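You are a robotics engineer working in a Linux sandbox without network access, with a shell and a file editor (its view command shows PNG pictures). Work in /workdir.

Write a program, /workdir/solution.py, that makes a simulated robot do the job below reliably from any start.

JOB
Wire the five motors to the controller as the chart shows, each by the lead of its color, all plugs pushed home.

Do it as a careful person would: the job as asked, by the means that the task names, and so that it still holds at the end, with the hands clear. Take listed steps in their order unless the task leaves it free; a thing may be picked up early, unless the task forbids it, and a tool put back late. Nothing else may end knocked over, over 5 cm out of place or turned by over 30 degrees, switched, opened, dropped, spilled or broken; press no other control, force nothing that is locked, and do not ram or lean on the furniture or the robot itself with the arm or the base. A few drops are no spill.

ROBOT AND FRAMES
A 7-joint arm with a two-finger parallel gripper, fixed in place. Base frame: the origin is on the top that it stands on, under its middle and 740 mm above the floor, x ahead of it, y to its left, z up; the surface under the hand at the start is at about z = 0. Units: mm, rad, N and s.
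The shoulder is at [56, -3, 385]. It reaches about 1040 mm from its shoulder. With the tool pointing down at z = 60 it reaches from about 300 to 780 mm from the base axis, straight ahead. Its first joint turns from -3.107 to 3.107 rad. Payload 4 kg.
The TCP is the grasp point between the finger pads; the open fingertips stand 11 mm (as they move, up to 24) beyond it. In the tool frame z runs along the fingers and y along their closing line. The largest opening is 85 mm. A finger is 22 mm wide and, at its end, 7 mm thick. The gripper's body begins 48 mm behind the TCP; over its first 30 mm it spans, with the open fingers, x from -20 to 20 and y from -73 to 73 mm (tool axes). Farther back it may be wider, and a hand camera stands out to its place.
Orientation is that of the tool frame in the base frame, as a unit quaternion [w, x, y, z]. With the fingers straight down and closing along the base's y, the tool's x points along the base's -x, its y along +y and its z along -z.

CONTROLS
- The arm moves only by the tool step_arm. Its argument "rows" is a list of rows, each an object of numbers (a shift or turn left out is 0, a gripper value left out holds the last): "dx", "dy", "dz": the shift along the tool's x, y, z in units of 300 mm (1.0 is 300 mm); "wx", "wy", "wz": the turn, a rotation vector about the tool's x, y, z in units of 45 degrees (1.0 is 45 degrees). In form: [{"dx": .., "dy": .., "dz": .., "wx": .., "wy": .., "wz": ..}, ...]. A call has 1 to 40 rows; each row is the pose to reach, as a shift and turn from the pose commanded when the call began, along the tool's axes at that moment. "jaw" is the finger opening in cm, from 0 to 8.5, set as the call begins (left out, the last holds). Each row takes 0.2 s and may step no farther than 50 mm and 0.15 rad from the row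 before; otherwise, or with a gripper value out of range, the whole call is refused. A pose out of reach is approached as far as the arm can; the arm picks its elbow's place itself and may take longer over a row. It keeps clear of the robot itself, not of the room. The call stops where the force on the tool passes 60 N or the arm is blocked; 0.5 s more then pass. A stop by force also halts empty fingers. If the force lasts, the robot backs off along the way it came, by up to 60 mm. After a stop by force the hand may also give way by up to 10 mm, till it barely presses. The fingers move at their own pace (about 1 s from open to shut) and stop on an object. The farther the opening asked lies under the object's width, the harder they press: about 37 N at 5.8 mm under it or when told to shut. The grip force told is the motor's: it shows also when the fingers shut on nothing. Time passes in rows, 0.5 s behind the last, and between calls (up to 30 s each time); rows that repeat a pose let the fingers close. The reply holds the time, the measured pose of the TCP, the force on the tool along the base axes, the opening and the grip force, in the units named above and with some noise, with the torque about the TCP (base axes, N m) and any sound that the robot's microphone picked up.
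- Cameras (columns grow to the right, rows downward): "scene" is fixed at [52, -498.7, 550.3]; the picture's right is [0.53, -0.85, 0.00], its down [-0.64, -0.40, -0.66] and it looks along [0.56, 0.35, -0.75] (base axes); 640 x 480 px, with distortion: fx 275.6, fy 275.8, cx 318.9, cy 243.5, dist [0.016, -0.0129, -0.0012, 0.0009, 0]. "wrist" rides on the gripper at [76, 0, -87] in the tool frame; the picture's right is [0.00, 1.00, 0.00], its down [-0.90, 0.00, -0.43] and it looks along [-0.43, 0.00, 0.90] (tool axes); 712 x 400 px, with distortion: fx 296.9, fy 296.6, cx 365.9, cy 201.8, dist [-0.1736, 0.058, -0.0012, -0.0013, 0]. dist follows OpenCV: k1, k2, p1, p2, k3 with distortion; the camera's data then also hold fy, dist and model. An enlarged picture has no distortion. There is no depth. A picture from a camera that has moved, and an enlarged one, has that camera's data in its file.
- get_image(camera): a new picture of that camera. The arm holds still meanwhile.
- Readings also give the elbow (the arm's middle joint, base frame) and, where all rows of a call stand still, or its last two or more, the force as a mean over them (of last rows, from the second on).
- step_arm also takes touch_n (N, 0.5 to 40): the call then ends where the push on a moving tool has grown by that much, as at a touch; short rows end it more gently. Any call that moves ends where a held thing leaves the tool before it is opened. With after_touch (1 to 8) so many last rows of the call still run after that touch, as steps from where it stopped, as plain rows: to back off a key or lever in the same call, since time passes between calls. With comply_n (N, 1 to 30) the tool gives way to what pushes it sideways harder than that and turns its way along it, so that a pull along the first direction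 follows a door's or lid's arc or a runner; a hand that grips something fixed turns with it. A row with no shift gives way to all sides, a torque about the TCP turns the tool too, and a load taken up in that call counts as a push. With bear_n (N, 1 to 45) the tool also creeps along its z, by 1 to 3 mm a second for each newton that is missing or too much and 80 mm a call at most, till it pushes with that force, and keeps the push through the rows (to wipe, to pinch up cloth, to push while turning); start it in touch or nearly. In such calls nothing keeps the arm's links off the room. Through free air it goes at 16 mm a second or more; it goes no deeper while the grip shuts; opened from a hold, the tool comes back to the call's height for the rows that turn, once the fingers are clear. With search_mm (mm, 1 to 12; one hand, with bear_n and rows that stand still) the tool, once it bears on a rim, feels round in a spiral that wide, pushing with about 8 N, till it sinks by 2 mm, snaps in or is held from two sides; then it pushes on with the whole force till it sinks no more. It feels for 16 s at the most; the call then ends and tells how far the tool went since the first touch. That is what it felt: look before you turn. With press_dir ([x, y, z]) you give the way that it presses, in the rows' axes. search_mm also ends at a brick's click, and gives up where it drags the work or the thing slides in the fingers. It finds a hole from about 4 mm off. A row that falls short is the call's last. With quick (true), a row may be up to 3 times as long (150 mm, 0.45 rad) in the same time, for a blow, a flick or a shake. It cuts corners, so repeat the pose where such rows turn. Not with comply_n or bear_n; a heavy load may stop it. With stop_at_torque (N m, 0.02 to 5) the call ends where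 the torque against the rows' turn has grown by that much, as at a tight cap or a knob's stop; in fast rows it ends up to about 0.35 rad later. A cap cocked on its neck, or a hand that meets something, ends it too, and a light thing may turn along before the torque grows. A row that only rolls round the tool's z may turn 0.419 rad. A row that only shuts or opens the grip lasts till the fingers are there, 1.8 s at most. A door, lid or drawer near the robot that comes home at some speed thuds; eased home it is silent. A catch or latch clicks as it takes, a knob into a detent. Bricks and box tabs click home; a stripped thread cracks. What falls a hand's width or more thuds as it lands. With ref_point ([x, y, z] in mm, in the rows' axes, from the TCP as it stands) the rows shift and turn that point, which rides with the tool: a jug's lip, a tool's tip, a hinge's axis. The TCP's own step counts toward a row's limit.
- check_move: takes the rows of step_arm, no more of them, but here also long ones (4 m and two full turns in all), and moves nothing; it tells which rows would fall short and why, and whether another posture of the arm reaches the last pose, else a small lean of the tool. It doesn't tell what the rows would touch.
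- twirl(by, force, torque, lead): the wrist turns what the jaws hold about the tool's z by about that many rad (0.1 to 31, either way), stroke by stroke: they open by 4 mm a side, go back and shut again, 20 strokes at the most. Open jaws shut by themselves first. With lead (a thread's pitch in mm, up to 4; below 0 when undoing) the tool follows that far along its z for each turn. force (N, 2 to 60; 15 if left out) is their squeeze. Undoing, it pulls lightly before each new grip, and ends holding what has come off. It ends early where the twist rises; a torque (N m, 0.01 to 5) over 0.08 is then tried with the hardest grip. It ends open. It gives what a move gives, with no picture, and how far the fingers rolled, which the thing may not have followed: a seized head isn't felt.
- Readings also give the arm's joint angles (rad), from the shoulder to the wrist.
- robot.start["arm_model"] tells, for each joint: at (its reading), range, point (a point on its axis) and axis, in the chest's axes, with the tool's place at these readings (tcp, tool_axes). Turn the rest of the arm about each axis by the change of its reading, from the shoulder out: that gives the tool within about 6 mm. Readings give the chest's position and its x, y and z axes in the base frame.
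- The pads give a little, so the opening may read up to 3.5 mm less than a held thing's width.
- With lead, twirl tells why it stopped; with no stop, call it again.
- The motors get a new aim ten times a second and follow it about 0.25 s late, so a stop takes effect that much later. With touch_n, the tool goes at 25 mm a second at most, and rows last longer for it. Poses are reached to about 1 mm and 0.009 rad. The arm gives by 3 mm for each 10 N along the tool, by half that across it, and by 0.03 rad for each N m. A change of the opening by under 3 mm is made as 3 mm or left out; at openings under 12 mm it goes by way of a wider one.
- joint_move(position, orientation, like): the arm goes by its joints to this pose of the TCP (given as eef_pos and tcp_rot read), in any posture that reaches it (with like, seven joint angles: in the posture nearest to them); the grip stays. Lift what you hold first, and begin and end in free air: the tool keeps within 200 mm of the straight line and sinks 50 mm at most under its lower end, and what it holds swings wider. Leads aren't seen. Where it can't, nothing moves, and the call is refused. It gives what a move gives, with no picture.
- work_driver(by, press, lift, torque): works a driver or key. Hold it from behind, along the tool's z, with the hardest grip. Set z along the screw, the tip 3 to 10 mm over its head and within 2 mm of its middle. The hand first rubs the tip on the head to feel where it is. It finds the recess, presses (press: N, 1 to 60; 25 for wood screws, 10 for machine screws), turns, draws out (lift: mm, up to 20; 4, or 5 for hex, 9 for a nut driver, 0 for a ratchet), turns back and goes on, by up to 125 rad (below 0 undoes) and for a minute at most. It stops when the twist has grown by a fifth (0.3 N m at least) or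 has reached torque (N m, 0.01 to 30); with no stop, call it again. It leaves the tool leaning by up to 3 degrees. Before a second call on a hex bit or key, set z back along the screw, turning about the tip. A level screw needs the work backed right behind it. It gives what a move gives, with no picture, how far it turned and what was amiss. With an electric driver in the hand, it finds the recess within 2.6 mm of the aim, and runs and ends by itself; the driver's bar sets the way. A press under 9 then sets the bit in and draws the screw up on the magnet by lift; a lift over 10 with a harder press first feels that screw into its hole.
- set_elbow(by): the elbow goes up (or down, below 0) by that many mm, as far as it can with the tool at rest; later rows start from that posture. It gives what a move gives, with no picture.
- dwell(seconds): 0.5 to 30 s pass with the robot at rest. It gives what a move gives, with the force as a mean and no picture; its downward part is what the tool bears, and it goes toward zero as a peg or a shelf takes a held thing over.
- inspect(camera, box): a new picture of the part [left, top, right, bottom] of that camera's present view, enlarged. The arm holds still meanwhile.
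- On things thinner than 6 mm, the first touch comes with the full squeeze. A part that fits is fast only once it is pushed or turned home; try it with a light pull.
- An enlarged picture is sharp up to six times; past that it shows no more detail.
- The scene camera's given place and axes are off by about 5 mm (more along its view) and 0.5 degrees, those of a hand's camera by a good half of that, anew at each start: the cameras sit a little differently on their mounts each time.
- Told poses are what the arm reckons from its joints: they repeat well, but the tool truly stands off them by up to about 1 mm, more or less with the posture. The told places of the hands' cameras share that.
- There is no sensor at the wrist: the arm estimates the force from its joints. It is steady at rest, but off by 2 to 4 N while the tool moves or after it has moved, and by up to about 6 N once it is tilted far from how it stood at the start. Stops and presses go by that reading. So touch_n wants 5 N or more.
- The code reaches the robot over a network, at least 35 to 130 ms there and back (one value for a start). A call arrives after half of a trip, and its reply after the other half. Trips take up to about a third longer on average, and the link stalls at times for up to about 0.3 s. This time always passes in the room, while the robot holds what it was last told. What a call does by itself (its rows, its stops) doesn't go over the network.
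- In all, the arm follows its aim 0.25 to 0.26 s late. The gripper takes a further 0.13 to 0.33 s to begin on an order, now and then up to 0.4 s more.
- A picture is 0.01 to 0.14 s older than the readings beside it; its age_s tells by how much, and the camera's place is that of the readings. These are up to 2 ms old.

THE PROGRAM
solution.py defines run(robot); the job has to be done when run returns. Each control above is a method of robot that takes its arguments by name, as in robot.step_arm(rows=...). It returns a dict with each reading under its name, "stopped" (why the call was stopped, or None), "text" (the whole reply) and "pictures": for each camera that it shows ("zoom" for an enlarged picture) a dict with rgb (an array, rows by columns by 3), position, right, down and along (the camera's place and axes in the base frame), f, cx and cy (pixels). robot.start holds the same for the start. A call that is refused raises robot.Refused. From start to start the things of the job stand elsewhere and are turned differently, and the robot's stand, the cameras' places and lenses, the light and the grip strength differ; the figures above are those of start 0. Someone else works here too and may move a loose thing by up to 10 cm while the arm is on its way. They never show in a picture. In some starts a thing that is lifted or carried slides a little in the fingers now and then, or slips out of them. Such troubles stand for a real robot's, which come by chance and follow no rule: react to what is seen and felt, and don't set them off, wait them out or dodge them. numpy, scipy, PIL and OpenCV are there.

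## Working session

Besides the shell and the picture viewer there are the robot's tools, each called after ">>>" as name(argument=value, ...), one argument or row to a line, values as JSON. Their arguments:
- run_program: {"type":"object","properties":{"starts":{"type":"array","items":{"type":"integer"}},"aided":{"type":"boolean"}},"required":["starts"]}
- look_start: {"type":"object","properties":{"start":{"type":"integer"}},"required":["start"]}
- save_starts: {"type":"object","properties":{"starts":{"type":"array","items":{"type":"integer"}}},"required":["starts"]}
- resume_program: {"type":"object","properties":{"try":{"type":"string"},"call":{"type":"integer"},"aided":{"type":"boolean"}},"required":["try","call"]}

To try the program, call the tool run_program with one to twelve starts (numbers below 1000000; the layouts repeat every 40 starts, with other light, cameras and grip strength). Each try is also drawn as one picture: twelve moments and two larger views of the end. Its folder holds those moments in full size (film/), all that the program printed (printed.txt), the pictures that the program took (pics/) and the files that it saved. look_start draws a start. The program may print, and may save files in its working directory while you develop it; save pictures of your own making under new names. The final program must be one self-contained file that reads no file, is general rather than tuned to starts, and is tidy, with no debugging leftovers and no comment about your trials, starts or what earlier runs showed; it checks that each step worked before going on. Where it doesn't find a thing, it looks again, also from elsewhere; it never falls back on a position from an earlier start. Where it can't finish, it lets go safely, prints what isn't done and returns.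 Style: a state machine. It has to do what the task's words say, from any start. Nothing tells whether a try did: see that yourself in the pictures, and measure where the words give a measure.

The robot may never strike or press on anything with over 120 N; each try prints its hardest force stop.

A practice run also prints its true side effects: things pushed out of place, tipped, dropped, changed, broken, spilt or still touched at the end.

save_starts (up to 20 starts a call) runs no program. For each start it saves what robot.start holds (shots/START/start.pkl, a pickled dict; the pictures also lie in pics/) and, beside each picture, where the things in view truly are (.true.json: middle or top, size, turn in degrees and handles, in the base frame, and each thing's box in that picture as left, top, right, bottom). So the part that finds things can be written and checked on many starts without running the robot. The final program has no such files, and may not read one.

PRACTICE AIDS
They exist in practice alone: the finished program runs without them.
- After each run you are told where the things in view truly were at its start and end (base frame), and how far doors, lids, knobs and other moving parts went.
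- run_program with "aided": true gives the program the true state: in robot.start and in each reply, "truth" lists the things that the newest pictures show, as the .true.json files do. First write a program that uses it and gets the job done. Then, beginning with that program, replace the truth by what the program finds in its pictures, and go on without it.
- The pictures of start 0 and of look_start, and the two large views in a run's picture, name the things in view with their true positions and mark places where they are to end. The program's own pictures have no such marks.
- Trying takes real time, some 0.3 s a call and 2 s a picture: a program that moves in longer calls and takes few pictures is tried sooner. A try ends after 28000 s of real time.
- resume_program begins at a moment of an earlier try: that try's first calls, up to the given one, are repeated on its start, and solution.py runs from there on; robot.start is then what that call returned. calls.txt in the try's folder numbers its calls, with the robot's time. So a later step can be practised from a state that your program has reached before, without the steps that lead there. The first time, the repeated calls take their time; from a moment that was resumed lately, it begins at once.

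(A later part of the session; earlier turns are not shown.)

```bash
cd /workdir; cat src/f_plan.py
```

```text
# ---------------------------------------------------------------- what the hand must keep clear of

FINGER_END = 24.0
PLUG_OPENING = 26.0
SEATED_DEPTH = 10.5
AHEAD = np.array([0.0, 1.0, 0.0])
# boxes as (x0, x1, y0, y1, top): the rig and the chart behind it in the rig frame, the robot's stand in its own
RIG_BOXES = np.array([(-98, 98, 0, 80, CONTROLLER_TOP), (-265, 330, 0, 42, 23), (-450, 550, 85, 500, 275)]
                     + [box for x in MOTORS_X for box in ((x - 12, x + 12, -11, 0, 46), (x - 21, x + 21, 0, 42, 60),
                                                          (x - 11, x + 11, 10, 32, 86), (x - 21, x + 21, 38, 52, 126))])
STAND_BOXES = np.array([(-120, 120, -135, 260, 105), (0, 120, -60, 60, 450)])
PLUG_BOX = np.array([(-19, NOSE_TIP, -10, 10, 7)])


@functools.lru_cache
def hand_points(opening):
    """Points all over the hand and its camera in the tool frame, with some room to spare above the pads."""
    half = opening / 2
    blocks = [(-11, 11, half, half + 7, 0, FINGER_END), (-15, 15, half, half + 17, -18, 0),
              (-16, 16, half, half + 34, -40, -18), (-23, 23, 0, max(68, half + 34), -92, -44),
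              (-42, 42, 0, 46, -230, -72), (52, 102, 0, 24, -112, -62), (-66, -40, 0, 26, -160, -100),
              (40, 104, 0, 50, -220, -160)]
    points = []
    for block in np.reshape(blocks, (-1, 3, 2)):
        pitch = 7 if block[2, 0] > -50 else 15
        solid = grid(*[np.linspace(low, high, int((high - low) / pitch) + 2) for low, high in block])
        points.append(solid[((solid == block[:, 0]) | (solid == block[:, 1])).any(1)])
    points = np.concatenate(points)
    return np.r_[points, points * [1, -1, 1]]


def in_boxes(points, boxes):
    x, y, z = points[points[:, 2] < boxes[:, 4].max()].T[..., None]
    return bool(((x > boxes[:, 0]) & (x < boxes[:, 1]) & (y > boxes[:, 2]) & (y < boxes[:, 3]) & (z < boxes[:, 4])).any())


def seat_pose(socket):
    """The pose of a plug that is home in the socket with its mouth at this point."""
    return Pose(socket - SEATED_DEPTH * AHEAD, turn(UP * np.pi / 2))


def tip_height(tool):
    """How far the lowest corner of the fingertips is above the bench."""
    return tool.out(grid([-11, 11], [-PLUG_OPENING / 2 - 7, PLUG_OPENING / 2 + 7], [FINGER_END]))[:, 2].min()


def grasp_pose(handle, axes, front, height):
    """The tool over a handle, its fingertips at a height and reaching front mm along the handle."""
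    tool = Pose(handle.p, axes)
    tool = tool.shifted(axes[:, 2] * (height - tip_height(tool)) / axes[2, 2])
    reached = handle.into(tool.out([[-11, 0, FINGER_END], [11, 0, FINGER_END]]))[:, 0].max()
    return tool.shifted(handle.R[:, 0] * (front - reached))


# ---------------------------------------------------------------- what lies on the bench

CORD_LENGTH = 340.0
BENCH_DEPTH = 250.0


@dataclass(eq=False)
class Plug:
    """A loose plug, and how much of other cords lies beside it and across it."""
    colour: str
    pose: Pose
    score: float
    beside: float
    across: float
    seen_close: bool = False

    @classmethod
    def seen(cls, view, colour, pose, score, close=False):
        frame = flat_pose(*pose.p[:2], heading_of(pose.R[:, 0]), 2.0)
        own, lead = (plane_map(view, view.maps[name], frame, 30) for name in (colour, "lead"))
        shadow, _ = plug_shadows(view.pose.p, pose, frame, 30)
        outside = (lead > 0.6) & (cv2.dilate(shadow, np.ones((5, 5))) == 0)
        xs, ys = np.meshgrid(*[np.arange(-30, 31)] * 2)
        under_fingers = (xs > -17) & (xs < 10) & (abs(ys) > 8) & (abs(ys) < PLUG_OPENING / 2 + 9)
        on_top = (cv2.erode(shadow, np.ones((3, 3))) > 0) & (lead - own > 0.6)
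        return cls(colour, pose, score, (outside & under_fingers).sum(), on_top.sum(), close)

    @property
    def on_edge(self):
        return abs(self.pose.R[2, 1]) > 0.7

    @property
    def handle(self):
        return flat_pose(*self.pose.p[:2], heading_of(self.pose.R[:, 0]), self.pose.p[2])


class Bench:
    """The bench in front of the rig, as a row of pictures from above shows it."""

    def __init__(self, views, wanted, seated):
        self.views = views
        self.plugs = [plug for colour, count in wanted.items() for plug in self.find(colour, seated)[:count]]

    def find(self, colour, seated):
        found = []
        for view in self.views:
            taken = [seat_pose(SOCKETS[socket]).p for socket in seated if seated[socket] == colour]
            taken = view.at_height(view.project(np.array(taken)), BODY_HALF[2]) if taken else []
            for spot in plug_spots(view, colour):
                if spot[1] > (-5 if -275 < spot[0] < 340 else 80) or any(np.linalg.norm(spot - p) < 20 for p in taken):
                    continue
                score, pose = lying_plug(view, colour, spot, np.arange(24) * np.pi / 12, 7)
                if score > 0.4:
                    found.append(Plug.seen(view, colour, pose, score + 0.5 * unit(view.pose.p - spot)[2]))
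        plugs = []
        for plug in sorted(found, key=lambda plug: -plug.score):
            if all(np.linalg.norm(plug.pose.p - other.pose.p) > 16 for other in plugs):
                plugs.append(plug)
        return plugs

    def colour(self, name, points):
        """A colour map's values at points on the bench, each from the picture taken most nearly above it."""
        values, nearest = np.zeros(points.shape[:-1]), np.full(points.shape[:-1], np.inf)
        for view in self.views:
            pixels = view.project(points)
            distance = np.where(view.inside(pixels), np.linalg.norm(points - view.pose.p, axis=-1), np.inf)
            values = np.where(distance < nearest, sample(view.maps[name], pixels), values)
            nearest = np.minimum(nearest, distance)
        return values

    def cord(self, plug):
        """Places along a plug's cord as (length from the plug, pose with x toward the plug)."""
        point, heading = plug.handle.out([-22, 0, 0]) * [1, 1, 0] + 3 * UP, heading_of(-plug.pose.R[:, 0])
        bends, places, lost = np.linspace(-0.7, 0.7, 29), [], 0
        for length in np.arange(28, CORD_LENGTH - 60, 6):
            ways = np.array([level(heading + bend) for bend in bends])
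            ahead = self.colour(plug.colour, point + ways[:, None] * np.arange(3, 16)[:, None])
            scores = gaussian_filter1d(ahead.mean(1), 1.5) - 0.2 * bends ** 2
            lost = lost + 1 if scores.max() < 0.3 else 0
            if lost > 2:
                break
            heading += bends[scores.argmax()]
            point = point + 6 * level(heading)
            if ahead[scores.argmax(), :7].mean() > 0.5:
                places.append((length, flat_pose(*point[:2], heading + np.pi, 2.0)))
        return places

    def clutter(self, handle, reach, colour=None, width=0.0):
        """Square mm of cords around a handle's place, but for a strip along it and for one colour."""
        points = grid(np.arange(-reach, reach + 1, 2), np.arange(-reach, reach + 1, 2), [0])
        points = handle.out(points[np.abs(points[:, 1]) >= width]) * [1, 1, 0] + 2 * UP
        cords = self.colour("lead", points) - (self.colour(colour, points) if colour else 0)
        return 4 * int((cords > 0.6).sum())


# ---------------------------------------------------------------- what to do next

LOW, HIGH = 0.0, 5.0
HOVER = 75.0
WIRED_DEPTH = 140.0
# (lean, roll, cost) of grips to plug in with; a rolled hand holds the plug by two edges and reaches farther
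PLUG_GRIPS = ([(lean, 0.0, 1.5 * lean) for lean in (0.0, 0.15, 0.3, 0.45)]
              + [(0.0, side * roll, 4 * roll) for roll in (0.31,) for side in (-1, 1)])
MOVING_GRIPS = sorted(((flip, lean, roll) for flip in (0.0, np.pi) for lean in (0, -0.25, 0.25, -0.5, 0.5, -0.75)
                       for roll in (0, -0.2, 0.2, -0.4, 0.4)), key=lambda grip: abs(grip[1]) + 2 * abs(grip[2]))


@dataclass(eq=False)
class Plan:
    """Take a plug, or its cord, with the tool in a pose; then plug it into a socket, or else lay it down better."""
    cost: float
    plug: Plug
    tool: Pose
    socket: int = None
    along_cord: float = 0.0
    cord_way: np.ndarray = None


class Planner:
    """Chooses poses that the arm can reach without touching anything."""

    def __init__(self, arm, wiring, seated):
        self.arm, self.wiring, self.seated = arm, wiring, seated
        self.failures = []

    def touches(self, tool, opening=PLUG_OPENING, plugs=()):
        points = tool.out(hand_points(opening))
        plugged = [box for x, y, _ in SOCKETS[list(self.seated)]
                   for box in ((x - 9, x + 9, y - 24, y, 41), (x - 5, x + 5, y - 50, y, 38))]
        return (points[:, 2].min() < -1 or in_boxes(points, np.vstack([RIG_BOXES, *plugged]))
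                or in_boxes(self.arm.frame.out(points), STAND_BOXES)
                or any(in_boxes(plug.handle.into(points), PLUG_BOX) for plug in plugs))

    def allows(self, tool, margin=4.0, plugs=()):
        return (self.arm.can_reach(tool, margin) and abs(self.arm.twist(tool)) < LARGEST_TWIST
                and not self.touches(tool, plugs=plugs))

    def allows_grasp(self, tool, others=()):
        return (self.allows(tool, plugs=others)
                and all(self.allows(tool.shifted(-back * tool.R[:, 2]), 0) for back in (20, 45, HOVER)))

    def allows_plugging(self, grip, socket, margin):
        tool = seat_pose(SOCKETS[socket]) @ grip.inverse()
        return self.allows(tool, margin) and self.allows(tool.shifted(-20 * AHEAD), 0)

    def viewpoint(self, target, height, behind, heading=np.pi / 2):
        """The tool with its camera above and behind a target, tilted about it as far as the reach demands."""
        axes = hand_axes(heading)
        upright = Pose(target + height * UP - behind * level(heading) - axes @ self.arm.mount.p, axes)
        pivot = unit(np.cross(target - self.arm.shoulder, UP))
        for angle in sorted(np.linspace(-0.8, 0.8, 33), key=abs):
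            if self.allows(upright.turned(pivot * angle, target), 12):
                return upright.turned(pivot * angle, target)
        return upright

    def route(self, goal):
        """Poses that lead to a goal over everything that is in the way."""
        here, opening = self.arm.pose, max(PLUG_OPENING, round(self.arm.opening))
        for height in (100, 140, 190, 260, 340):
            route = [pose.shifted(UP * max(0, height - pose.p[2])) for pose in (here, goal)] + [goal]
            steps = [step for step in self.arm.path(route, 25) if step.p[2] > height - 1]
            if not any(self.touches(step, opening) for step in steps):
                break
        return route

    def free_sockets(self, colour):
        return [socket for socket in self.wiring[colour] if socket not in self.seated]

    def setback(self, handle, kind):
        """What earlier failures of the same kind of move at this place add to its cost."""
        return 3.0 * sum(kind == other and np.linalg.norm(handle.p - place) < 15 for other, place in self.failures)

    def plugging_plans(self, plug, others):
        if plug.on_edge or plug.across > 25:
            return
        handle, crowded = plug.handle, plug.beside > 8
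        heading = heading_of(handle.R[:, 0])
        for socket in self.free_sockets(plug.colour):
            for (lean, roll, cost), skew, front in itertools.product(PLUG_GRIPS, (0, -0.2, 0.2), (7.5, 5.0, 3.0)):
                if crowded and (roll or lean > 0.2):
                    continue
                aligned = handle.turned(UP * skew, handle.p)
                tool = grasp_pose(aligned, hand_axes(heading + skew, lean, roll), front, HIGH if crowded else LOW)
                if self.allows_plugging(tool.inverse() @ aligned, socket, 3 if roll else 8) and self.allows_grasp(tool, others):
                    cost += 1.5 * crowded + plug.across / 20 + 3 * abs(skew) + (7.5 - front) / 8
                    yield Plan(cost + self.setback(handle, "plug"), plug, tool, socket)
                    break

    def moving_plans(self, plug, others, bench):
        handles = [(0.0, plug.handle)] * int(plug.across <= 25) + bench.cord(plug)[1::2]
        for length, handle in handles:
            if length:
                cost = 6 + length / 60 + bench.clutter(handle, 18, width=6) / 25 + 3 * (handle.p[1] < 20 - BENCH_DEPTH)
                around, height = others + [plug], LOW
            else:
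                cost, around, height = 5 + (plug.beside > 8), others, HIGH if plug.beside > 8 else LOW
            cost += self.setback(handle, "move")
            for (flip, lean, roll), skew in itertools.product(MOVING_GRIPS, (0, -0.5, 0.5) if length else (0,)):
                aligned = handle.turned(UP * skew, handle.p)
                tool = grasp_pose(aligned, hand_axes(heading_of(aligned.R[:, 0]) + flip, lean, roll), 9.0, height)
                if self.allows_grasp(tool, around):
                    yield Plan(cost + abs(lean) + 4 * abs(roll) + abs(skew), plug, tool, None, length, aligned.R[:, 0])
                    break

    def covering(self, colour, plug):
        """How likely the lead's cord, once it is wired, hangs over this plug."""
        left, right = sorted(SOCKETS[list(self.wiring[colour]), 0])
        x, y = plug.pose.p[:2]
        legs = np.hypot(min(abs(x - left), abs(x - right)), max(0, -WIRED_DEPTH - y))
        bottom = np.hypot(max(left - x, x - right, 0), y + WIRED_DEPTH)
        return np.exp(-(min(legs, bottom) / 28) ** 2)

    def order_costs(self, bench):
        """For each lead, what speaks against wiring it next; a lead that is begun comes first."""
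        untouched = [colour for colour in self.wiring if len(self.free_sockets(colour)) == 2]
        covers = {(first, later): sum(self.covering(first, plug) for plug in bench.plugs if plug.colour == later)
                  for first, later in itertools.permutations(untouched, 2)}
        costs = {colour: np.inf if colour in untouched else 0.0 for colour in self.wiring}
        for order in itertools.permutations(untouched) if untouched else ():
            cost = 8 + 1.5 * sum(covers[pair] for pair in itertools.combinations(order, 2))
            costs[order[0]] = min(cost, costs[order[0]])
        return costs

    def tangle_cost(self, plan, bench):
        """A lead keeps its shape if its left plug goes to the left socket and isn't carried past the other plug."""
        plug, free = plan.plug, self.free_sockets(plan.plug.colour)
        twins = [twin for twin in bench.plugs if twin.colour == plug.colour and twin is not plug]
        if len(free) == 1 or not twins:
            return 2.0 * (len(free) == 2)
        side = np.sign(plug.pose.into(twins[0].pose.p)[1] - twins[0].pose.into(plug.pose.p)[1])
        own = max(free, key=lambda socket: side * SOCKETS[socket, 0])
        passing = max(0, 40 + side * (twins[0].pose.p[0] - SOCKETS[own, 0])) / 25
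        return min(passing, 1.0) if plan.socket is None else min(passing, 7.0) if plan.socket == own else 7.0

    def choose(self, bench):
        """The cheapest next move, or None."""
        order = self.order_costs(bench)

        def cheapest(plans):
            return min(((plan.cost + order[plan.plug.colour] + self.tangle_cost(plan, bench), plan) for plan in plans),
                       key=lambda item: item[0], default=(np.inf, None))

        def others(plug):
            return [other for other in bench.plugs if other is not plug and np.linalg.norm(other.pose.p - plug.pose.p) < 300]

        cost, plan = cheapest(plan for plug in bench.plugs for plan in self.plugging_plans(plug, others(plug)))
        for plug in bench.plugs:
            if order[plug.colour] + 5 < cost:
                cost, plan = min((cost, plan), cheapest(self.moving_plans(plug, others(plug), bench)), key=lambda item: item[0])
        return plan

    def resting_place(self, plan, grip, bench):
        """The tool's pose for laying down what it holds (grip, in the tool frame), clear and within easy reach."""
        colour, length = plan.plug.colour, plan.along_cord
        free = SOCKETS[self.free_sockets(colour)]
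        anchors = [SOCKETS[socket] for socket in self.wiring[colour] if socket in self.seated]
        held = self.arm.pose @ grip
        headings = np.pi / 2 + np.array([0, -0.7, 0.7]) if length < 70 else [heading_of(held.R[:, 0])]
        places = []
        for x, y, heading in grid(range(-240, 320, 20), range(-190 if anchors else -140, -69, 20), headings):
            handle = flat_pose(x, y, heading, (2.0 if length else BODY_HALF[2]))
            plug = handle.shifted(handle.R[:, 0] * min(length, 70))
            if plug.p[1] < -65 and all(np.linalg.norm(handle.p - p) < CORD_LENGTH - 60 - length for p in anchors):
                reach = np.linalg.norm((plug.p - self.arm.shoulder)[:2])
                places.append((max(0, abs(reach - 490) - 130) / 15 + np.linalg.norm(free - plug.p, axis=1).min() / 200
                               + np.linalg.norm(handle.p - held.p) / 250 + abs(heading - np.pi / 2) / 2
                               + 4 * (np.linalg.norm((handle.p - held.p)[:2]) < 40) + self.setback(plug, "plug"), handle, plug))
        best = (np.inf, None)
        for cost, handle, plug in sorted(places, key=lambda place: place[0]):
            if cost > best[0]:
                break
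            cost += bench.clutter(plug, 28, colour) / 30
            tool = handle @ grip.inverse()
            tool = tool.shifted(UP * max(0, -tip_height(tool)))
            if cost < best[0] and self.allows_grasp(tool, [other for other in bench.plugs if other is not plan.plug]):
                best = (cost, tool)
        return best[1]
```

```bash
cd /workdir; cat src/h_job.py dev_job.py
```

```text
# ---------------------------------------------------------------- the job

MOST_GRASPS = 16
PUSH_FORCE = 30.0
STANDOFF = 18.0
LARGEST_GAP = 2.8
PUSH_OFFSETS = [UP * z for z in (0, 1.2, -1.2, 0)]
SURVEY_VARIANTS = [(0, 330, 80), (-80, 280, 110), (80, 280, 40), (0, 420, 100)]


class Job:
    """The state machine: each state is a method that returns the next one."""

    def __init__(self, robot):
        self.robot = robot
        self.arm = Arm(robot)
        self.rig = None
        self.wiring = {}
        self.seated = {}
        self.planner = Planner(self.arm, self.wiring, self.seated)
        self.bench = self.plan = self.grip = self.socket = None
        self.grasps = self.pushes = self.vain_surveys = 0
        self.presses = Counter()
        self.checked = set()

    def run(self):
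        state = self.find_rig
        while state:
            state = state()

    # ---- helpers

    def go(self, goal, **options):
        """Travel to a pose over everything in the way; False if the tool didn't get there."""
        for _ in range(2):
            self.arm.move(*self.planner.route(goal), rest=1, **options)
            if self.arm.is_at(goal):
                return True
        return False

    def withdraw(self):
        """Let go, and draw the fingers back along themselves."""
        self.arm.grip(PLUG_OPENING + 1)
        here = self.arm.pose
        self.arm.move(here.shifted(-25 * here.R[:, 2]), here.shifted(-25 * here.R[:, 2] + 35 * UP), pace=15)

    def failed(self):
        plan = self.plan
        place = plan.tool.out([0, 0, 20]) if plan.along_cord else plan.plug.pose.p
        self.planner.failures.append(("move" if plan.socket is None else "plug", place))

    def measure_grip(self):
        """Find the plug between the fingers anew; returns the picture, or None if it isn't there."""
        arm, colour = self.arm, self.plan.plug.colour
        if not 16 < arm.opening < 21:
            return None
        guess = arm.pose @ self.grip
        view = arm.look(guess.out([4, 0, 0]), 3.4)
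        pose, found = held_plug(view, colour, guess)
        if found < 0.6:
            return None
        self.grip = arm.pose.inverse() @ pose
        return view

    def seat_gap(self, socket):
        """By how many mm the plug stands out of a socket, or None if there is none in it."""
        seat = seat_pose(SOCKETS[socket])
        self.go(self.planner.viewpoint(seat.p, 175, 65))
        view = self.arm.look(seat.p, 3.0)
        colour = self.seated[socket]
        score, pose = match_plug(view, colour, seat, [BASE], 10)
        pose, found = fit_plug(view, colour, pose, SEATED)
        offset = seat.into(pose.p)
        return -offset[0] if score > 0.6 and found > 0.45 and abs(offset[1]) < 4 else None

    # ---- getting to know the place

    def find_rig(self):
        arm = self.arm
        guesses = [guess for picture in self.robot.start["pictures"].values()
                   for guess in find_rig(colour_maps(View(picture), np.ones(3)))]
        here = arm.pose
        arm.move(here.shifted(UP * max(0, 340 - here.p[2])))
        lookouts = [Pose(rig.out([30, -50, 340]), hand_axes(heading_of(rig.R[:, 1])))
                    for score, rig in sorted(guesses, key=lambda guess: -guess[0])[:1] if score > SURE_RIG]
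        bearing = arm.bearing(arm.pose)
        for swing in (0, 0.7, -0.7, 1.4, -1.4, 2.1, -2.1):
            way = bearing * (1 - min(1, abs(swing))) + swing
            lookouts += [Pose(arm.shoulder * [1, 1, 0] + 430 * level(way) + 400 * UP, hand_axes(way + np.pi + side))
                         for side in (-1.2, 1.2)]
        for lookout in lookouts:
            arm.move(lookout, rest=1)
            view = arm.look()
            for score, self.rig in find_rig(view)[:1]:
                if score > SURE_RIG and self.calibrated():
                    return self.read_chart
        print("Not done: the controller and the motors were not found.")
        return None

    def calibrated(self):
        """Look at the sockets from several sides, and work in the rig's frame if they are where it has them."""
        arm = self.arm

        def at(x, y, z, swing=0.0):
            return Pose(self.rig.out([x, y, z]), hand_axes(heading_of(self.rig.R[:, 1]) + swing))

        arm.move(at(30, -70, max(340, arm.pose.p[2])), at(30, -40, 250), rest=1)
        view = arm.look()
        score, self.rig = (find_rig(view) + [(0, None)])[0]
        if score > SURE_RIG:
            arm.gains = white_balance(view, self.rig.out(BENCH_PATCH))
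            views = []
            for swing, distance, z in ((0, 110, 150), (-0.6, 75, 80), (0, 60, 75), (0.6, 75, 80)):
                arm.move(at(distance * np.sin(swing), -distance * np.cos(swing), z, swing), rest=2)
                views.append(arm.look(self.rig.out(SOCKETS[2]), 2.5))
            rig, error, agreeing = calibrate(views, self.rig)
            if agreeing >= 9:
                arm.frame, arm.camera_error = rig, error
                return True
        arm.move(arm.pose.shifted(UP * (400 - arm.pose.p[2])))
        return False

    def read_chart(self):
        self.wiring.update({colour: (row, 5 + row) for row, colour in enumerate(("red", "green", "blue", "yellow", "orange"))})
        self.arm.grip(PLUG_OPENING)
        return self.survey

    # ---- choosing

    def survey(self):
        """Look over the bench; after a look in vain, from other places."""
        if len(self.seated) == len(SOCKETS):
            return self.check_all
        shift, height, behind = SURVEY_VARIANTS[self.vain_surveys]
        spots = [np.array([x + shift, -135, 0]) for x in (-200, 40, 280)]
        views = []
        for spot in spots if self.arm.pose.p[0] < 40 else spots[::-1]:
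            self.go(self.planner.viewpoint(spot, height, behind))
            views.append(self.arm.look())
        wanted = {colour: len(self.planner.free_sockets(colour)) for colour in self.wiring}
        self.bench = Bench(views, {colour: count for colour, count in wanted.items() if count}, self.seated)
        return self.choose

    def choose(self):
        if self.grasps >= MOST_GRASPS:
            return self.leave
        self.plan = self.planner.choose(self.bench)
        if self.plan is None:
            self.vain_surveys += 1
            return self.survey if self.vain_surveys < len(SURVEY_VARIANTS) else self.leave
        tool = self.plan.tool
        if not self.go(tool.shifted(-HOVER * tool.R[:, 2])):
            self.grasps += 1
            self.failed()
            return self.choose
        return self.grasp if self.plan.plug.seen_close or self.plan.along_cord else self.look_closely

    def look_closely(self):
        """See exactly how the chosen plug lies now, and what is next to it."""
        old = self.plan.plug
        view = self.arm.look(old.pose.p, 2.4)
        here = self.arm.pose
        for side in (-1, 1):
            self.arm.move(here @ Pose([-60, 65 * side, -10], np.eye(3)), rest=1)
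            self.arm.look(old.pose.p, 2.4)
        score, pose = max((lying_plug(view, old.colour, old.pose.p, np.arange(24) * np.pi / 12, 12, on_edge)
                           for on_edge in (False, True)), key=lambda item: item[0])
        if score < 0.5:
            self.grasps += 1
            self.failed()
            return self.survey
        self.bench.plugs = [Plug.seen(view, old.colour, pose, score, close=True) if plug is old else plug
                            for plug in self.bench.plugs]
        return self.choose

    # ---- handling

    def grasp(self):
        arm, plan = self.arm, self.plan
        self.grasps += 1
        self.vain_surveys = self.pushes = 0
        tool, down = plan.tool, plan.tool.R[:, 2]
        low = tip_height(tool) < HIGH / 2
        arm.move(tool.shifted(-20 * down), pace=15, rest=1)
        touched = not arm.move(tool.shifted(4 * low * down), pace=2.5, rest=1, touch_n=6)
        height = tip_height(arm.pose)
        if height > (16 if plan.along_cord else HIGH + 2):
            self.failed()
            self.withdraw()
            return self.survey
        if touched and height > 2 and not plan.along_cord:
            arm.move(arm.pose.shifted(UP))
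        arm.grip(0)
        if plan.along_cord:
            handle = flat_pose(*arm.pose.out([0, 0, 22])[:2], heading_of(plan.cord_way), 2.0)
        else:
            handle = plan.plug.pose.shifted(UP * height * (touched and height < 2))
        self.grip = between_pads(arm.pose.inverse() @ handle, rolled=abs(tool.R[2, 1]) > 0.1)
        if not plan.along_cord and arm.opening < 9:
            self.failed()
            self.withdraw()
            return self.survey
        arm.move(arm.pose.shifted(-20 * down), arm.pose.shifted(-20 * down + 40 * UP), pace=15, rest=1)
        if plan.socket is None:
            self.failed()
            return self.lay_down
        self.socket = plan.socket
        return self.carry if self.grip_is_good() else self.lay_down

    def grip_is_good(self):
        good = self.measure_grip() is not None and self.planner.allows_plugging(self.grip, self.socket, -2)
        if not good:
            self.failed()
        return good

    def carry(self):
        """Bring the plug to just before its socket."""
        seat = seat_pose(SOCKETS[self.socket]) @ self.grip.inverse()
        self.go(seat.shifted(-45 * AHEAD + 35 * UP), pace=25)
        self.arm.move(seat.shifted(-STANDOFF * AHEAD - 10 * AHEAD), seat.shifted(-STANDOFF * AHEAD), pace=12, rest=2)
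        return self.push

    def push(self):
        """Line the nose up with the socket's mouth as one picture shows both, and push till it snaps."""
        arm, mouth = self.arm, SOCKETS[self.socket]
        view = self.measure_grip()
        if view is None or self.pushes == len(PUSH_OFFSETS) or not self.planner.allows_plugging(self.grip, self.socket, -2):
            self.failed()
            arm.move(arm.pose.shifted(-20 * AHEAD), pace=12)
            return self.lay_down
        pixel = find_socket(view, BASE, mouth, 3)
        if pixel is not None:
            ray = view.rays(pixel)[0]
            mouth = view.pose.p + ray * (ray @ (mouth - view.pose.p))
        seat = seat_pose(mouth + PUSH_OFFSETS[self.pushes]) @ self.grip.inverse()
        self.pushes += 1
        arm.move(seat.shifted(-STANDOFF * AHEAD), seat.shifted(-12 * AHEAD), pace=4, rest=2)
        arm.move(seat.shifted(35 * AHEAD), pace=2, touch_n=PUSH_FORCE)
        snapped = "snap" in arm.reading["text"]
        arm.relax(AHEAD)
        if snapped or (seat.p - arm.pose.p) @ AHEAD < 4.5:
            self.seated[self.socket] = self.plan.plug.colour
            self.checked.clear()
            self.withdraw()
            return self.check_seat if snapped else self.press_home
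        arm.move(seat.shifted(-STANDOFF * AHEAD), pace=4, rest=2)
        return self.push

    def lay_down(self):
        arm = self.arm
        if self.plan.along_cord or arm.opening > 1:
            place = self.planner.resting_place(self.plan, self.grip, self.bench) or self.plan.tool
            self.go(place.shifted(50 * UP), pace=25)
            arm.move(place.shifted(18 * UP), pace=15)
            arm.move(place.shifted(0.5 * UP), pace=3, touch_n=6)
        self.withdraw()
        return self.survey

    # ---- making sure

    def check_seat(self):
        gap = self.seat_gap(self.socket)
        if gap is None:
            del self.seated[self.socket]
        elif gap > LARGEST_GAP and self.presses[self.socket] < 3:
            return self.press_home
        else:
            self.checked.add(self.socket)
        return self.survey

    def press_home(self):
        """Push on the back of a plug that is part way in, with the fingers astride its boot."""
        arm, socket = self.arm, self.socket
        self.presses[socket] += 1
        gap = self.seat_gap(socket)
        if gap is None:
            return self.check_seat
        back = seat_pose(SOCKETS[socket]).shifted(-(gap + BODY_HALF[0] + 4) * AHEAD)
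        tools = (grasp_pose(back, hand_axes(np.pi / 2, lean, roll), 0.0, SOCKET_HEIGHT - 6 - 18 * abs(roll))
                 for lean, roll, _ in PLUG_GRIPS)
        tool = next((tool for tool in tools if arm.can_reach(tool, 2)), None)
        if tool is not None:
            self.go(tool.shifted(40 * UP))
            arm.grip(13)
            if arm.move(tool.shifted(-15 * tool.R[:, 2]), tool, pace=3, touch_n=8):
                arm.grip(9)
                arm.move(tool.shifted(60 * AHEAD), pace=2, touch_n=38)
                arm.relax(AHEAD)
                arm.move(arm.pose.shifted(-2 * AHEAD))
            self.withdraw()
            self.checked.clear()
        return self.check_seat

    def check_all(self):
        """Look at every plug once more after the last one was handled."""
        unchecked = [socket for socket in self.seated if socket not in self.checked]
        if not unchecked:
            return self.leave
        self.socket = min(unchecked, key=lambda socket: abs(SOCKETS[socket, 0] - self.arm.pose.p[0]))
        return self.check_seat

    def leave(self):
        self.go(self.planner.viewpoint(np.array([30.0, -135, 0]), 380, 60))
        for colour, sockets in self.wiring.items():
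            for socket, end in zip(sockets, ("controller", "motor")):
                if socket not in self.seated:
                    print(f"Not done: the {colour} lead is not plugged into the {end}.")
        return None


def run(robot):
    Job(robot).run()


# ---- dev only
import pickle, time as _time
LOG=[]; OUT=[]
def P(*a): OUT.append(' '.join(str(x) for x in a))
def V(a,n=0): return '['+' '.join(('%.'+str(n)+'f')%x for x in np.ravel(a))+']'
class Rec:
    def __init__(s,robot): s.r=robot; s.start=robot.start; s.Refused=robot.Refused; s.job=None; s.tag=''; s.n=0
    def __getattr__(s,n):
        f=getattr(s.r,n)
        def g(**kw):
            r=f(**kw); s.n+=1; arm=s.job.arm
            if n in('inspect','get_image'):
                for k,p in r['pictures'].items():
                    q=dict(p); q['rgb']=cv2.imencode('.png',p['rgb'])[1]
                    OUT[max(i for i,l in enumerate(OUT) if l[0]!=' ')]+=' p%d'%len(LOG)
                    LOG.append(dict(tag=s.tag,cam=kw['camera'],pic=q,truth=r.get('truth'),err=arm.camera_error.copy(),gains=arm.gains.copy(),tool=(arm.pose.p,arm.pose.R),frame=(arm.frame.p,arm.frame.R),jaw=arm.opening,seated=dict(s.job.seated),
                        colour=s.job.plan.plug.colour if s.job.plan else None,socket=s.job.socket,grip=(s.job.grip.p,s.job.grip.R) if s.job.grip else None))
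            else:
                heard=[l for l in r['text'].split('\n') if l.startswith('heard')]
                if r.get('stopped') or heard:
                    P('    #%d'%s.n,V(arm.frame.into(r['eef_pos']),1),'F',V(np.array(r['ft_force'])@arm.frame.R),r['grip_width'],(r['stopped'] or '').replace('the force on the tool changed by as much as was asked; the commanded pose now lies on the','T#').split('#')[0].replace('stopped in row ','r')[:90],*heard)
            return r
        return g
def _grip(g): return V(g.p,1)+V(np.degrees(turn_vector(np.diag([-1,1,-1.])@g.R)),1)
def _wrap(name,show):
    f=globals()[name]
    def g(*a,**k):
        r=f(*a,**k); show(a,r); return r
    globals()[name]=g
def run(robot):
    rec=Rec(robot); job=Job(rec); rec.job=job; arm=job.arm; state=job.find_rig; line=[]; t0=_time.process_time()
    _wrap('held_plug',lambda a,r:P('    held',_grip(arm.pose.inverse()@r[0]),'%.2f'%r[1],arm.opening,'prior',_grip(arm.pose.inverse()@a[2])))
    _wrap('find_socket',lambda a,r:a[1] is BASE and P('    socket',None if r is None else V(a[0].pose.p+a[0].rays(r)[0]*(a[0].rays(r)[0]@(a[2]-a[0].pose.p))-a[2],1)))
    sg=job.seat_gap
    def seat_gap(s):
        g=sg(s); P('    gap',s,g if g is None else '%.1f'%g); return g
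    job.seat_gap=seat_gap
    try:
        while state:
            name=state.__name__; rec.tag=name; P('%s #%d t=%.0f'%(name,rec.n,arm.reading['time_s']))
            state=state(); nxt=state.__name__ if state else ''
            if name=='find_rig': P('    shoulder',V(arm.shoulder),'err',V(arm.camera_error[:3],1))
            if name=='survey' and nxt=='choose': P('   ',*['%s%s%d/%.1f/%d/%d'%(p.colour[0],V(p.pose.p[:2]),np.degrees(heading_of(p.pose.R[:,0])),p.score,p.beside,p.across) for p in job.bench.plugs])
            if name=='choose' and job.plan:
                p=job.plan; h,t=arm.split(p.tool); P('    plan',p.plug.colour,V(p.plug.pose.p,1),'hd %d'%np.degrees(heading_of(p.plug.pose.R[:,0])),'edge'*int(p.plug.on_edge),'b%d a%d'%(p.plug.beside,p.plug.across),'sock',p.socket,'cord',p.along_cord,'cost %.1f'%p.cost,'lean/roll',V(np.degrees(np.arcsin([-p.tool.R[2,0],p.tool.R[2,1]]))),'tip %.0f reach %.0f'%(tip_height(p.tool),arm.reach(p.tool)))
            if name=='grasp': p=job.plan; line.append(p.plug.colour[0]+(str(p.socket) if p.socket is not None else 'C' if p.along_cord else 'M')+('' if nxt=='carry' or p.socket is None and nxt=='lay_down' else '!'))
            if name=='push' and nxt!='check_seat': line[-1]+={'push':'+','lay_down':'v','press_home':''}.get(nxt,'?')
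            if name=='press_home': line.append('P%d'%job.socket)
            if name=='look_closely' and nxt=='survey': line.append('?')
    finally:
        print(' '.join(line),'| seated',len(job.seated),'cpu %.0f'%(_time.process_time()-t0))
        open('trace.txt','w').write('\n'.join(OUT)); pickle.dump(dict(log=LOG),open('log.pkl','wb'))
```

```bash
cd /workdir; cat lg.py vw.py t_top.py t_h2.py pushes.py; cat x4.py; ls runs; ls runs/012_* | head -40
```

```text
import pickle, cv2, numpy as np, glob, sys
def load_src(*parts):
    g={}
    src=''.join(open(f).read() for p in parts for f in sorted(glob.glob(f'/workdir/src/{p}_*.py')))
    open('/tmp/_mod.py','w').write(src)
    exec(compile(src,'/tmp/_mod.py','exec'),g); return g
def load_log(d):
    L=pickle.load(open(f'/workdir/runs/{d}/log.pkl','rb'))
    for e in L['log']:
        if 'pic' in e: e['pic']['rgb']=cv2.imdecode(e['pic']['rgb'],1)
    return L
np.set_printoptions(suppress=True,linewidth=170)
def draw(G,v,pose,im,col=(255,255,255),k=1):
    pts,_,_=G['plug_outline'](v,pose)
    for p in v.project(pose.out(pts)): cv2.circle(im,tuple(np.round(((p+.5)*k-.5)*8).astype(int)),10,col,-1,cv2.LINE_AA,shift=3)
# usage: vw.py run cols scale idx... -> v/w.png
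import sys,glob
from lg import *
from montage import montage
def run_dir(s):
    return sorted(glob.glob(f'/workdir/runs/{s}') or glob.glob(f'/workdir/runs/{s}*'))[-1].split('/')[-1]
def view_of(G,e):
    return G['colour_maps'](G['View'](e['pic'],e['err'],G['Pose'](*e['frame'])),e['gains'])
if __name__=='__main__':
    d=run_dir(sys.argv[1]); L=load_log(d)['log']; cols=int(sys.argv[2]); sc=float(sys.argv[3])
    idx=[]
    for a in sys.argv[4:]:
        if a.isdigit(): idx.append(int(a))
        elif '-' in a and a[0].isdigit(): lo,hi=a.split('-'); idx+=range(int(lo),int(hi)+1)
        else: idx+=[i for i,e in enumerate(L) if e['tag']==a]
    ims=[cv2.resize(L[i]['pic']['rgb'][...,::-1],(int(712*sc),int(400*sc)),interpolation=cv2.INTER_AREA) for i in idx]
    montage(ims,cols,'v/w.png',['%d %s'%(i,L[i]['tag']) for i in idx]); print(idx, L[idx[0]]['pic']['rgb'].shape)
# top-down mosaics of the surveys: t_top.py cols run:which ...
from vw import *
G=load_src('a','b','c')
def top(L,idx,k=1.0):
    xs,ys=np.meshgrid(np.arange(-340,400,1/k),np.arange(30,-290,-1/k)); pts=np.stack([xs,ys,0*xs+8],-1)
    out=np.zeros(xs.shape+(3,),np.uint8); best=np.full(xs.shape,1e9)
    for i in idx:
        e=L[i]; v=G['View'](e['pic'],e['err'],G['Pose'](*e['frame'])); px=v.project(pts)
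        d=np.where(v.inside(px),np.linalg.norm(pts-v.pose.p,axis=-1),1e9)
        out=np.where((d<best)[...,None],G['sample'](v.rgb,px),out); best=np.minimum(best,d)
    return out[...,::-1].copy()
if __name__=='__main__':
    ims=[];lab=[]; k=float(sys.argv[2])
    for a in sys.argv[3:]:
        r,w=a.split(':'); L=load_log(run_dir(r))['log']; S=[i for i,e in enumerate(L) if e['tag']=='survey']; S=[S[i:i+3] for i in range(0,len(S),3)]
        for n in (range(len(S)) if w=='all' else map(int,w.split(','))): ims.append(top(L,S[n],k)); lab.append('%s %d p%d'%(r[4:],n,S[n][0]))
    montage(ims,int(sys.argv[1]),'v/w.png',lab)
from vw import *
G=load_src('a','b','c','d'); Pose=G['Pose']
ims=[];lab=[]
for a in sys.argv[1:]:
    r,idx=a.split(':'); L=load_log(run_dir(r))['log']
    for i in map(int,idx.split(',')):
        e=L[i]; v=view_of(G,e); tool=Pose(*e['tool']); guess=tool@Pose(*e['grip'])
        pose,f=G['held_plug'](v,e['colour'],guess)
        im=v.rgb[...,::-1].copy(); draw(G,v,pose,im,(255,0,255))
        g=tool.inverse()@pose
        ims.append(im[:,190:530]); lab.append('%s:%d %.0f %.2f'%(r[9:],i,np.degrees(G['turn_vector'](np.diag([-1,1,-1.])@g.R))[1],f))
montage(ims,4,'v/w.png',lab)
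import sys,glob,re
only=len(sys.argv)>2
for d in sorted(glob.glob(f'runs/{sys.argv[1]}*')):
    L=open(d+'/trace.txt').read().split('\n'); plan=''; g0=''
    for i,l in enumerate(L):
        if l.startswith('    plan'): m=re.search(r'plan (\w).* (b\d+ a\d+) sock (\w+).*lean/roll (\[.*\]) (tip \S+) reach (\d+)',l); plan=' '.join(m.groups())
        if l.startswith('push'):
            b=[]
            for k in L[i+1:]:
                if not k.startswith(' '): break
                b.append(k.strip())
            t=' '.join(b); t=re.sub(r' prior \[[^]]*\]\[[^]]*\]','',t); t=re.sub(r'F \[[^]]*\] ','',t); t=re.sub(r'#\d+ ','',t)
            if not only or 'snap' not in t: print(d[9:].replace('start','s'),l.split()[-1],plan,'|',t.replace('held ','').replace('socket ','').replace('heard: ',''))

def run(robot):
    rec=Rec(robot); job=Job(rec); rec.job=job; arm=job.arm; P('x')
    job.find_rig(); job.read_chart(); job.survey()
    plug=[p for p in job.bench.plugs if 400<np.linalg.norm((p.pose.p-arm.shoulder)[:2])<680 and p.beside<5 and p.across<5][0]
    u=arm.shoulder[0]; sock=9 if u<-450 else 5
    job.wiring.clear(); job.wiring[plug.colour]=(sock,); job.bench.plugs=[plug]
    mouth=SOCKETS[sock]
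    def seat_for(dx=0,dz=0,roll=0,pitch=0,yaw=0):
        s=seat_pose(mouth+[dx,0,dz]); s=s.turned(np.radians([pitch,roll,yaw]),mouth+[dx,0,dz]); return s@job.grip.inverse()
    def depth(): return (arm.pose@job.grip).out([NOSE_TIP,0,0])[1]-mouth[1]
    try:
        for kw in [{},dict(roll=3),dict(roll=-3),dict(pitch=-6),{},dict(dz=1.3)]:
            state=job.choose
            while state and state.__name__!='carry' and job.grasps<12: state=state()
            if not state or job.grasps>=12: break
            g0=_grip(job.grip); o0=arm.opening
            job.go(seat_for().shifted(-45*AHEAD+35*UP),pace=25); arm.move(seat_for().shifted(-45*AHEAD),pace=12,rest=1); job.measure_grip()
            P('G',kw,g0,o0,_grip(job.grip),arm.opening,'reach %.0f'%arm.reach(seat_for()))
            s=seat_for(**kw); arm.move(s.shifted(-14*AHEAD),s.shifted(-11*AHEAD),pace=8,rest=2)
            aim=arm.pose; f0=arm.force; over=-11; ang=np.zeros(3); out=[]
            def press(o,a):
                nonlocal aim,over,ang
                n=int(max(abs(o-over)/3,np.abs(a-ang).max()/1.0,1))
                steps=[s.turned(np.radians(ang+(a-ang)*t),mouth).shifted((over+(o-over)*t)*AHEAD) for t in np.arange(1,n+1)/n]
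                arm.run_rows(steps,aim); aim=steps[-1]; over=o; ang=a
                sn='snap' in arm.reading['text']; F=f0-arm.force
                P('  o%.0f'%o,V(a),'F',V(F),'d%.1f'%depth(),'dp',V(arm.pose.p-aim.p,1),'dr',V(np.degrees(turn_vector(arm.pose.R@aim.R.T)),1),arm.opening,'S'*sn)
                return sn,F[1],(aim.p-arm.pose.p)[1]
            sn,F,give=press(3,np.zeros(3))
            for _ in range(2):
                if sn or F>24: break
                sn,F,give=press(over+min(15,(27-F)*give/max(F,3)),np.zeros(3))
            for a in([0,-4,0],[0,4,0],[5,0,0],[-5,0,0],[0,0,0]):
                if sn: break
                sn,F,give=press(over,np.array(a,float))
            P('R',kw,'snap' if sn else 'FAIL')
            press(-25,np.zeros(3)); arm.move(arm.pose.shifted(-30*AHEAD+20*UP),rest=1)
            job.measure_grip(); job.planner.failures.clear(); job.lay_down(); job.survey()
            job.bench.plugs=job.bench.plugs[:1]
    finally:
        open('trace.txt','w').write('\n'.join(OUT))
003_start0
004_start0
005_start0
006_start0
007_start0
008_start1
008_start12
008_start15
008_start22
008_start24
008_start3
008_start7
008_start9
009_start1
009_start12
009_start24
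009_start7
010_start1
010_start12
010_start7
011_start7
012_start0
012_start1
012_start12
012_start14
012_start16
012_start19
012_start2
012_start23
012_start3
012_start5
012_start6
012_start9
013_start2
013_start5
013_start6
014_start20
014_start24
014_start6
014_start9
runs/012_start0:
calls.txt
film
film.png
log.pkl
pics
printed.txt
solution.py
trace.txt

runs/012_start1:
calls.txt
film
film.png
log.pkl
pics
printed.txt
solution.py
trace.txt

runs/012_start12:
calls.txt
film
film.png
log.pkl
pics
printed.txt
solution.py
trace.txt

runs/012_start14:
calls.txt
film
film.png
log.pkl
pics
printed.txt
solution.py
trace.txt
```

```bash
cd /workdir; python t_top.py 3 0.8 012_start0:0 012_start1:0 012_start2:0 012_start3:0 012_start5:0 012_start6:0 012_start9:0 012_start12:0 012_start14:0 012_start16:0 012_start19:0 012_start23:0; cat runs/012_start0/printed.txt | head -20; cat shots/0/pics/*wrist*.true.json | head -60
```

```text
Not done: the green lead is not plugged into the controller.
o9 o4 g6 g1 y8++ y3 b2 b7 r5! rM r5 r0! r0 | seated 9 cpu 38
{"time_s": 0.0, "things": [{"name": "red motor lead", "centre": [297.0, -508.0, 3.0], "corners": [[372.0, -514.0, 6.0], [353.0, -457.0, 6.0], [249.0, -472.0, 2.0], [280.0, -566.0, 2.0]], "top_z": 6.0, "box": [242, 54, 328, 150]}, {"name": "red plug", "centre": [371.0, -451.0, 6.0], "size": [18.0, 12.0, 41.0], "yaw": -71.0, "tilt": 90, "foot_top_z": [0.0, 12.0], "box": [322, 134, 340, 161]}, {"name": "red plug", "centre": [391.0, -507.0, 6.0], "size": [18.0, 12.0, 41.0], "yaw": -71.0, "tilt": 90, "foot_top_z": [0.0, 12.0], "box": [285, 148, 303, 174]}, {"name": "green motor lead", "centre": [193.0, -339.0, 9.0], "corners": [[212.0, -393.0, 14.0], [250.0, -281.0, 6.0], [194.0, -259.0, 6.0], [143.0, -365.0, 6.0]], "top_z": 17.0, "box":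 [367, -10, 479, 61]}, {"name": "green plug", "centre": [201.0, -241.0, 6.0], "size": [18.0, 12.0, 41.0], "yaw": -22.0, "tilt": 90, "foot_top_z": [0.0, 12.0], "box": [474, 11, 506, 34]}, {"name": "green plug", "centre": [257.0, -263.0, 6.0], "size": [18.0, 12.0, 41.0], "yaw": -22.0, "tilt": 90, "foot_top_z": [0.0, 12.0], "box": [454, 55, 484, 76]}, {"name": "blue motor lead", "centre": [386.0, -654.0, 3.0], "corners": [[460.0, -668.0, 6.0], [447.0, -610.0, 6.0], [342.0, -614.0, 2.0], [363.0, -710.0, 2.0]], "top_z": 6.0, "box": [164, 125, 237, 203]}, {"name": "blue plug", "centre": [466.0, -606.0, 6.0], "size": [18.0, 12.0, 41.0], "yaw": -77.0, "tilt": 90, "foot_top_z": [0.0, 12.0], "box": [231, 194, 248, 218]}, {"name": "blue plug", "centre": [479.0, -664.0, 6.0], "size": [18.0, 12.0, 41.0], "yaw": -77.0, "tilt": 90, "foot_top_z": [0.0, 12.0], "box": [200, 202, 217, 225]}, {"name": "yellow motor lead", "centre": [44.0, -238.0, 3.0], "corners": [[117.0, -218.0, 6.0], [79.0, -171.0, 6.0], [-13.0, -222.0, 2.0], [49.0, -299.0, 2.0]], "top_z": 6.0}, {"name": "yellow plug", "centre": [94.0, -159.0, 6.0], "size": [18.0, 12.0, 41.0], "yaw": -51.0, "tilt": 90, "foot_top_z": [0.0, 12.0]}, {"name": "yellow plug", "centre": [132.0, -205.0, 6.0], "size": [18.0, 12.0, 41.0], "yaw": -51.0, "tilt": 90, "foot_top_z": [0.0, 12.0]}, {"name": "orange motor lead", "centre": [165.0, -398.0, 3.0], "corners": [[240.0, -404.0, 6.0], [221.0, -347.0, 6.0], [117.0, -362.0, 2.0], [148.0, -456.0, 2.0]], "top_z": 6.0, "box": [318, -10, 413, 50]}, {"name": "orange plug", "centre": [239.0, -341.0, 6.0], "size": [18.0, 12.0, 41.0], "yaw": -71.0, "tilt": 90, "foot_top_z": [0.0, 12.0], "box": [403, 33, 421, 67]}, {"name": "orange plug", "centre": [259.0, -398.0, 6.0], "size": [18.0, 12.0, 41.0], "yaw": -71.0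, "tilt": 90, "foot_top_z": [0.0, 12.0], "box": [359, 49, 378, 80]}, {"name": "wiring chart", "centre": [536.0, -257.0, 133.0], "size": [420.0, 193.0, 265.0], "yaw": -52.0, "tilt": 0, "foot_top_z": [0.0, 265.0], "box": [322, 118, 749, 415]}]}
```

View /workdir/v/w.png

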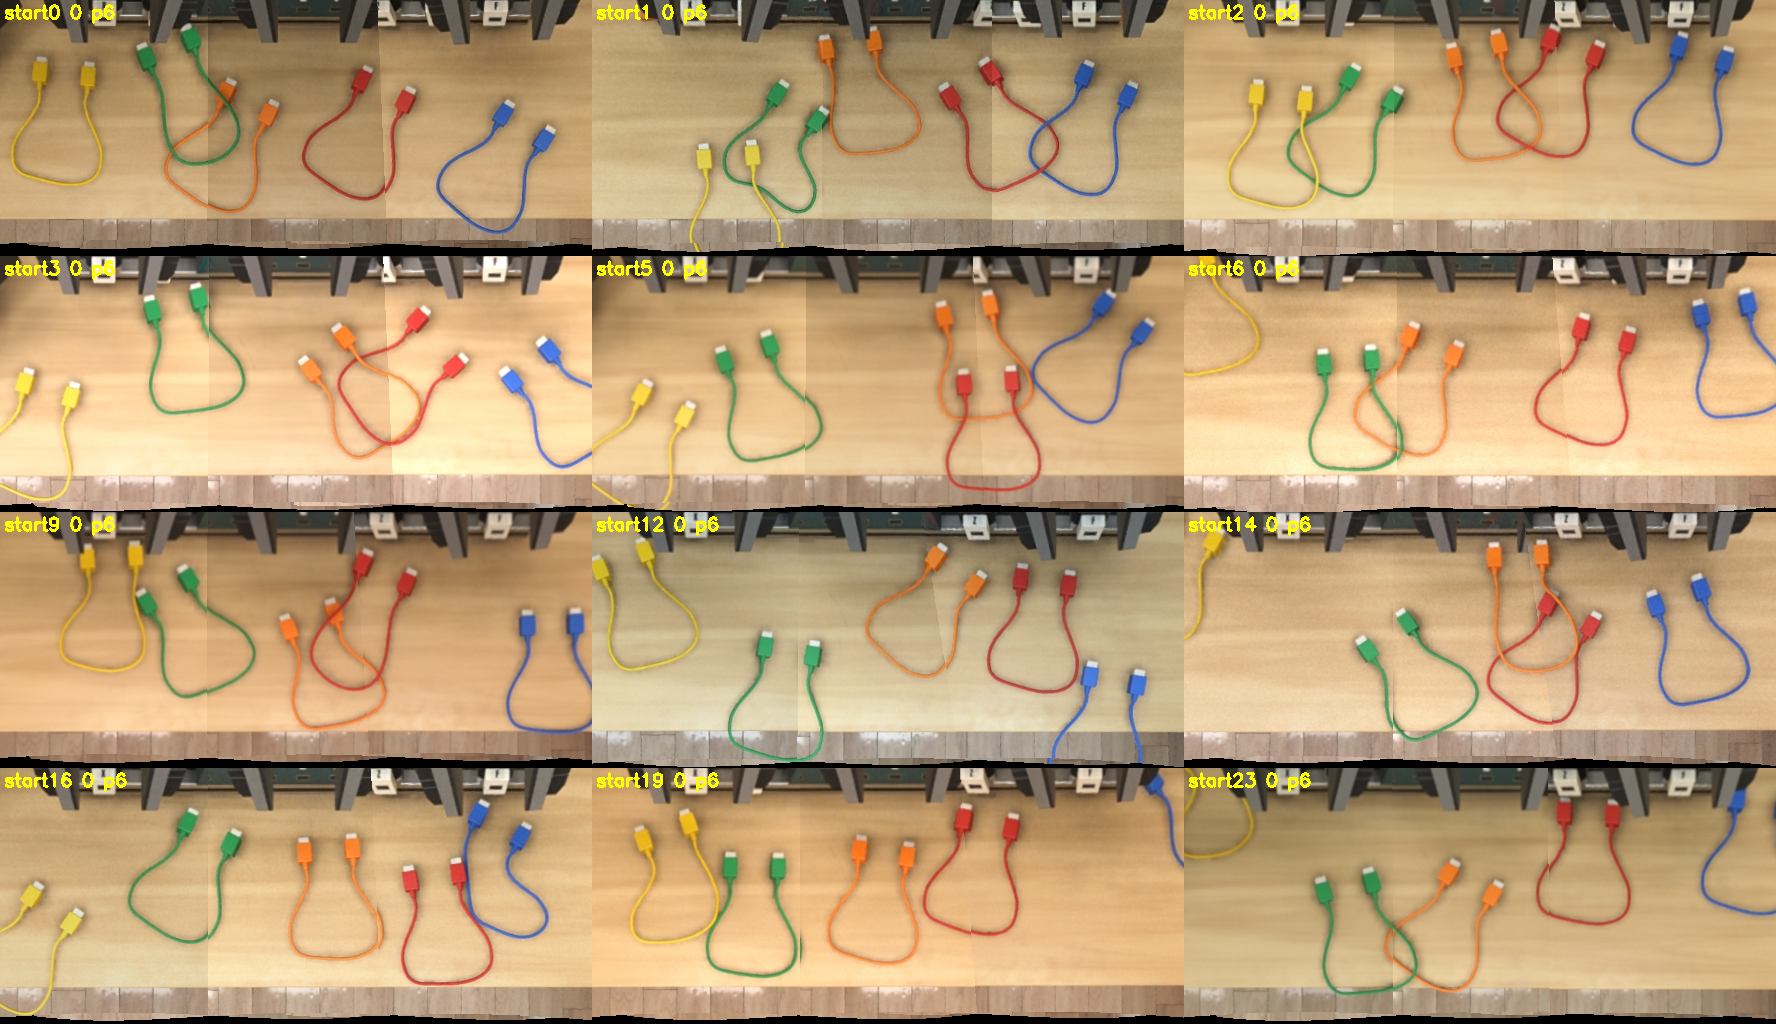

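```bash
cd /workdir; for s in 3 6 9 16; do tail -n1 runs/012_start$s/printed.txt; done; python t_top.py 4 0.62 012_start3:all 012_start6:all
```

```text
g6+ g1 o9 o4 b2 b7 y8 y3 rC rC r5 r0 | seated 9 cpu 37
o9+++v g6 g1 r5 rM r0 b2 P2 b7 y8 P8 y3 oC ? oM! oC oC ? | seated 8 cpu 48
r5 rM r0 g6 g1 oC o4 oC o9 bM! yC y8! y8 y3 bC ? | seated 8 cpu 48
g1 r5 r0 b2 b7 y8+ y3 P3 oC o4 oM! oC oC oC ? ? ? | seated 7 cpu 51
```

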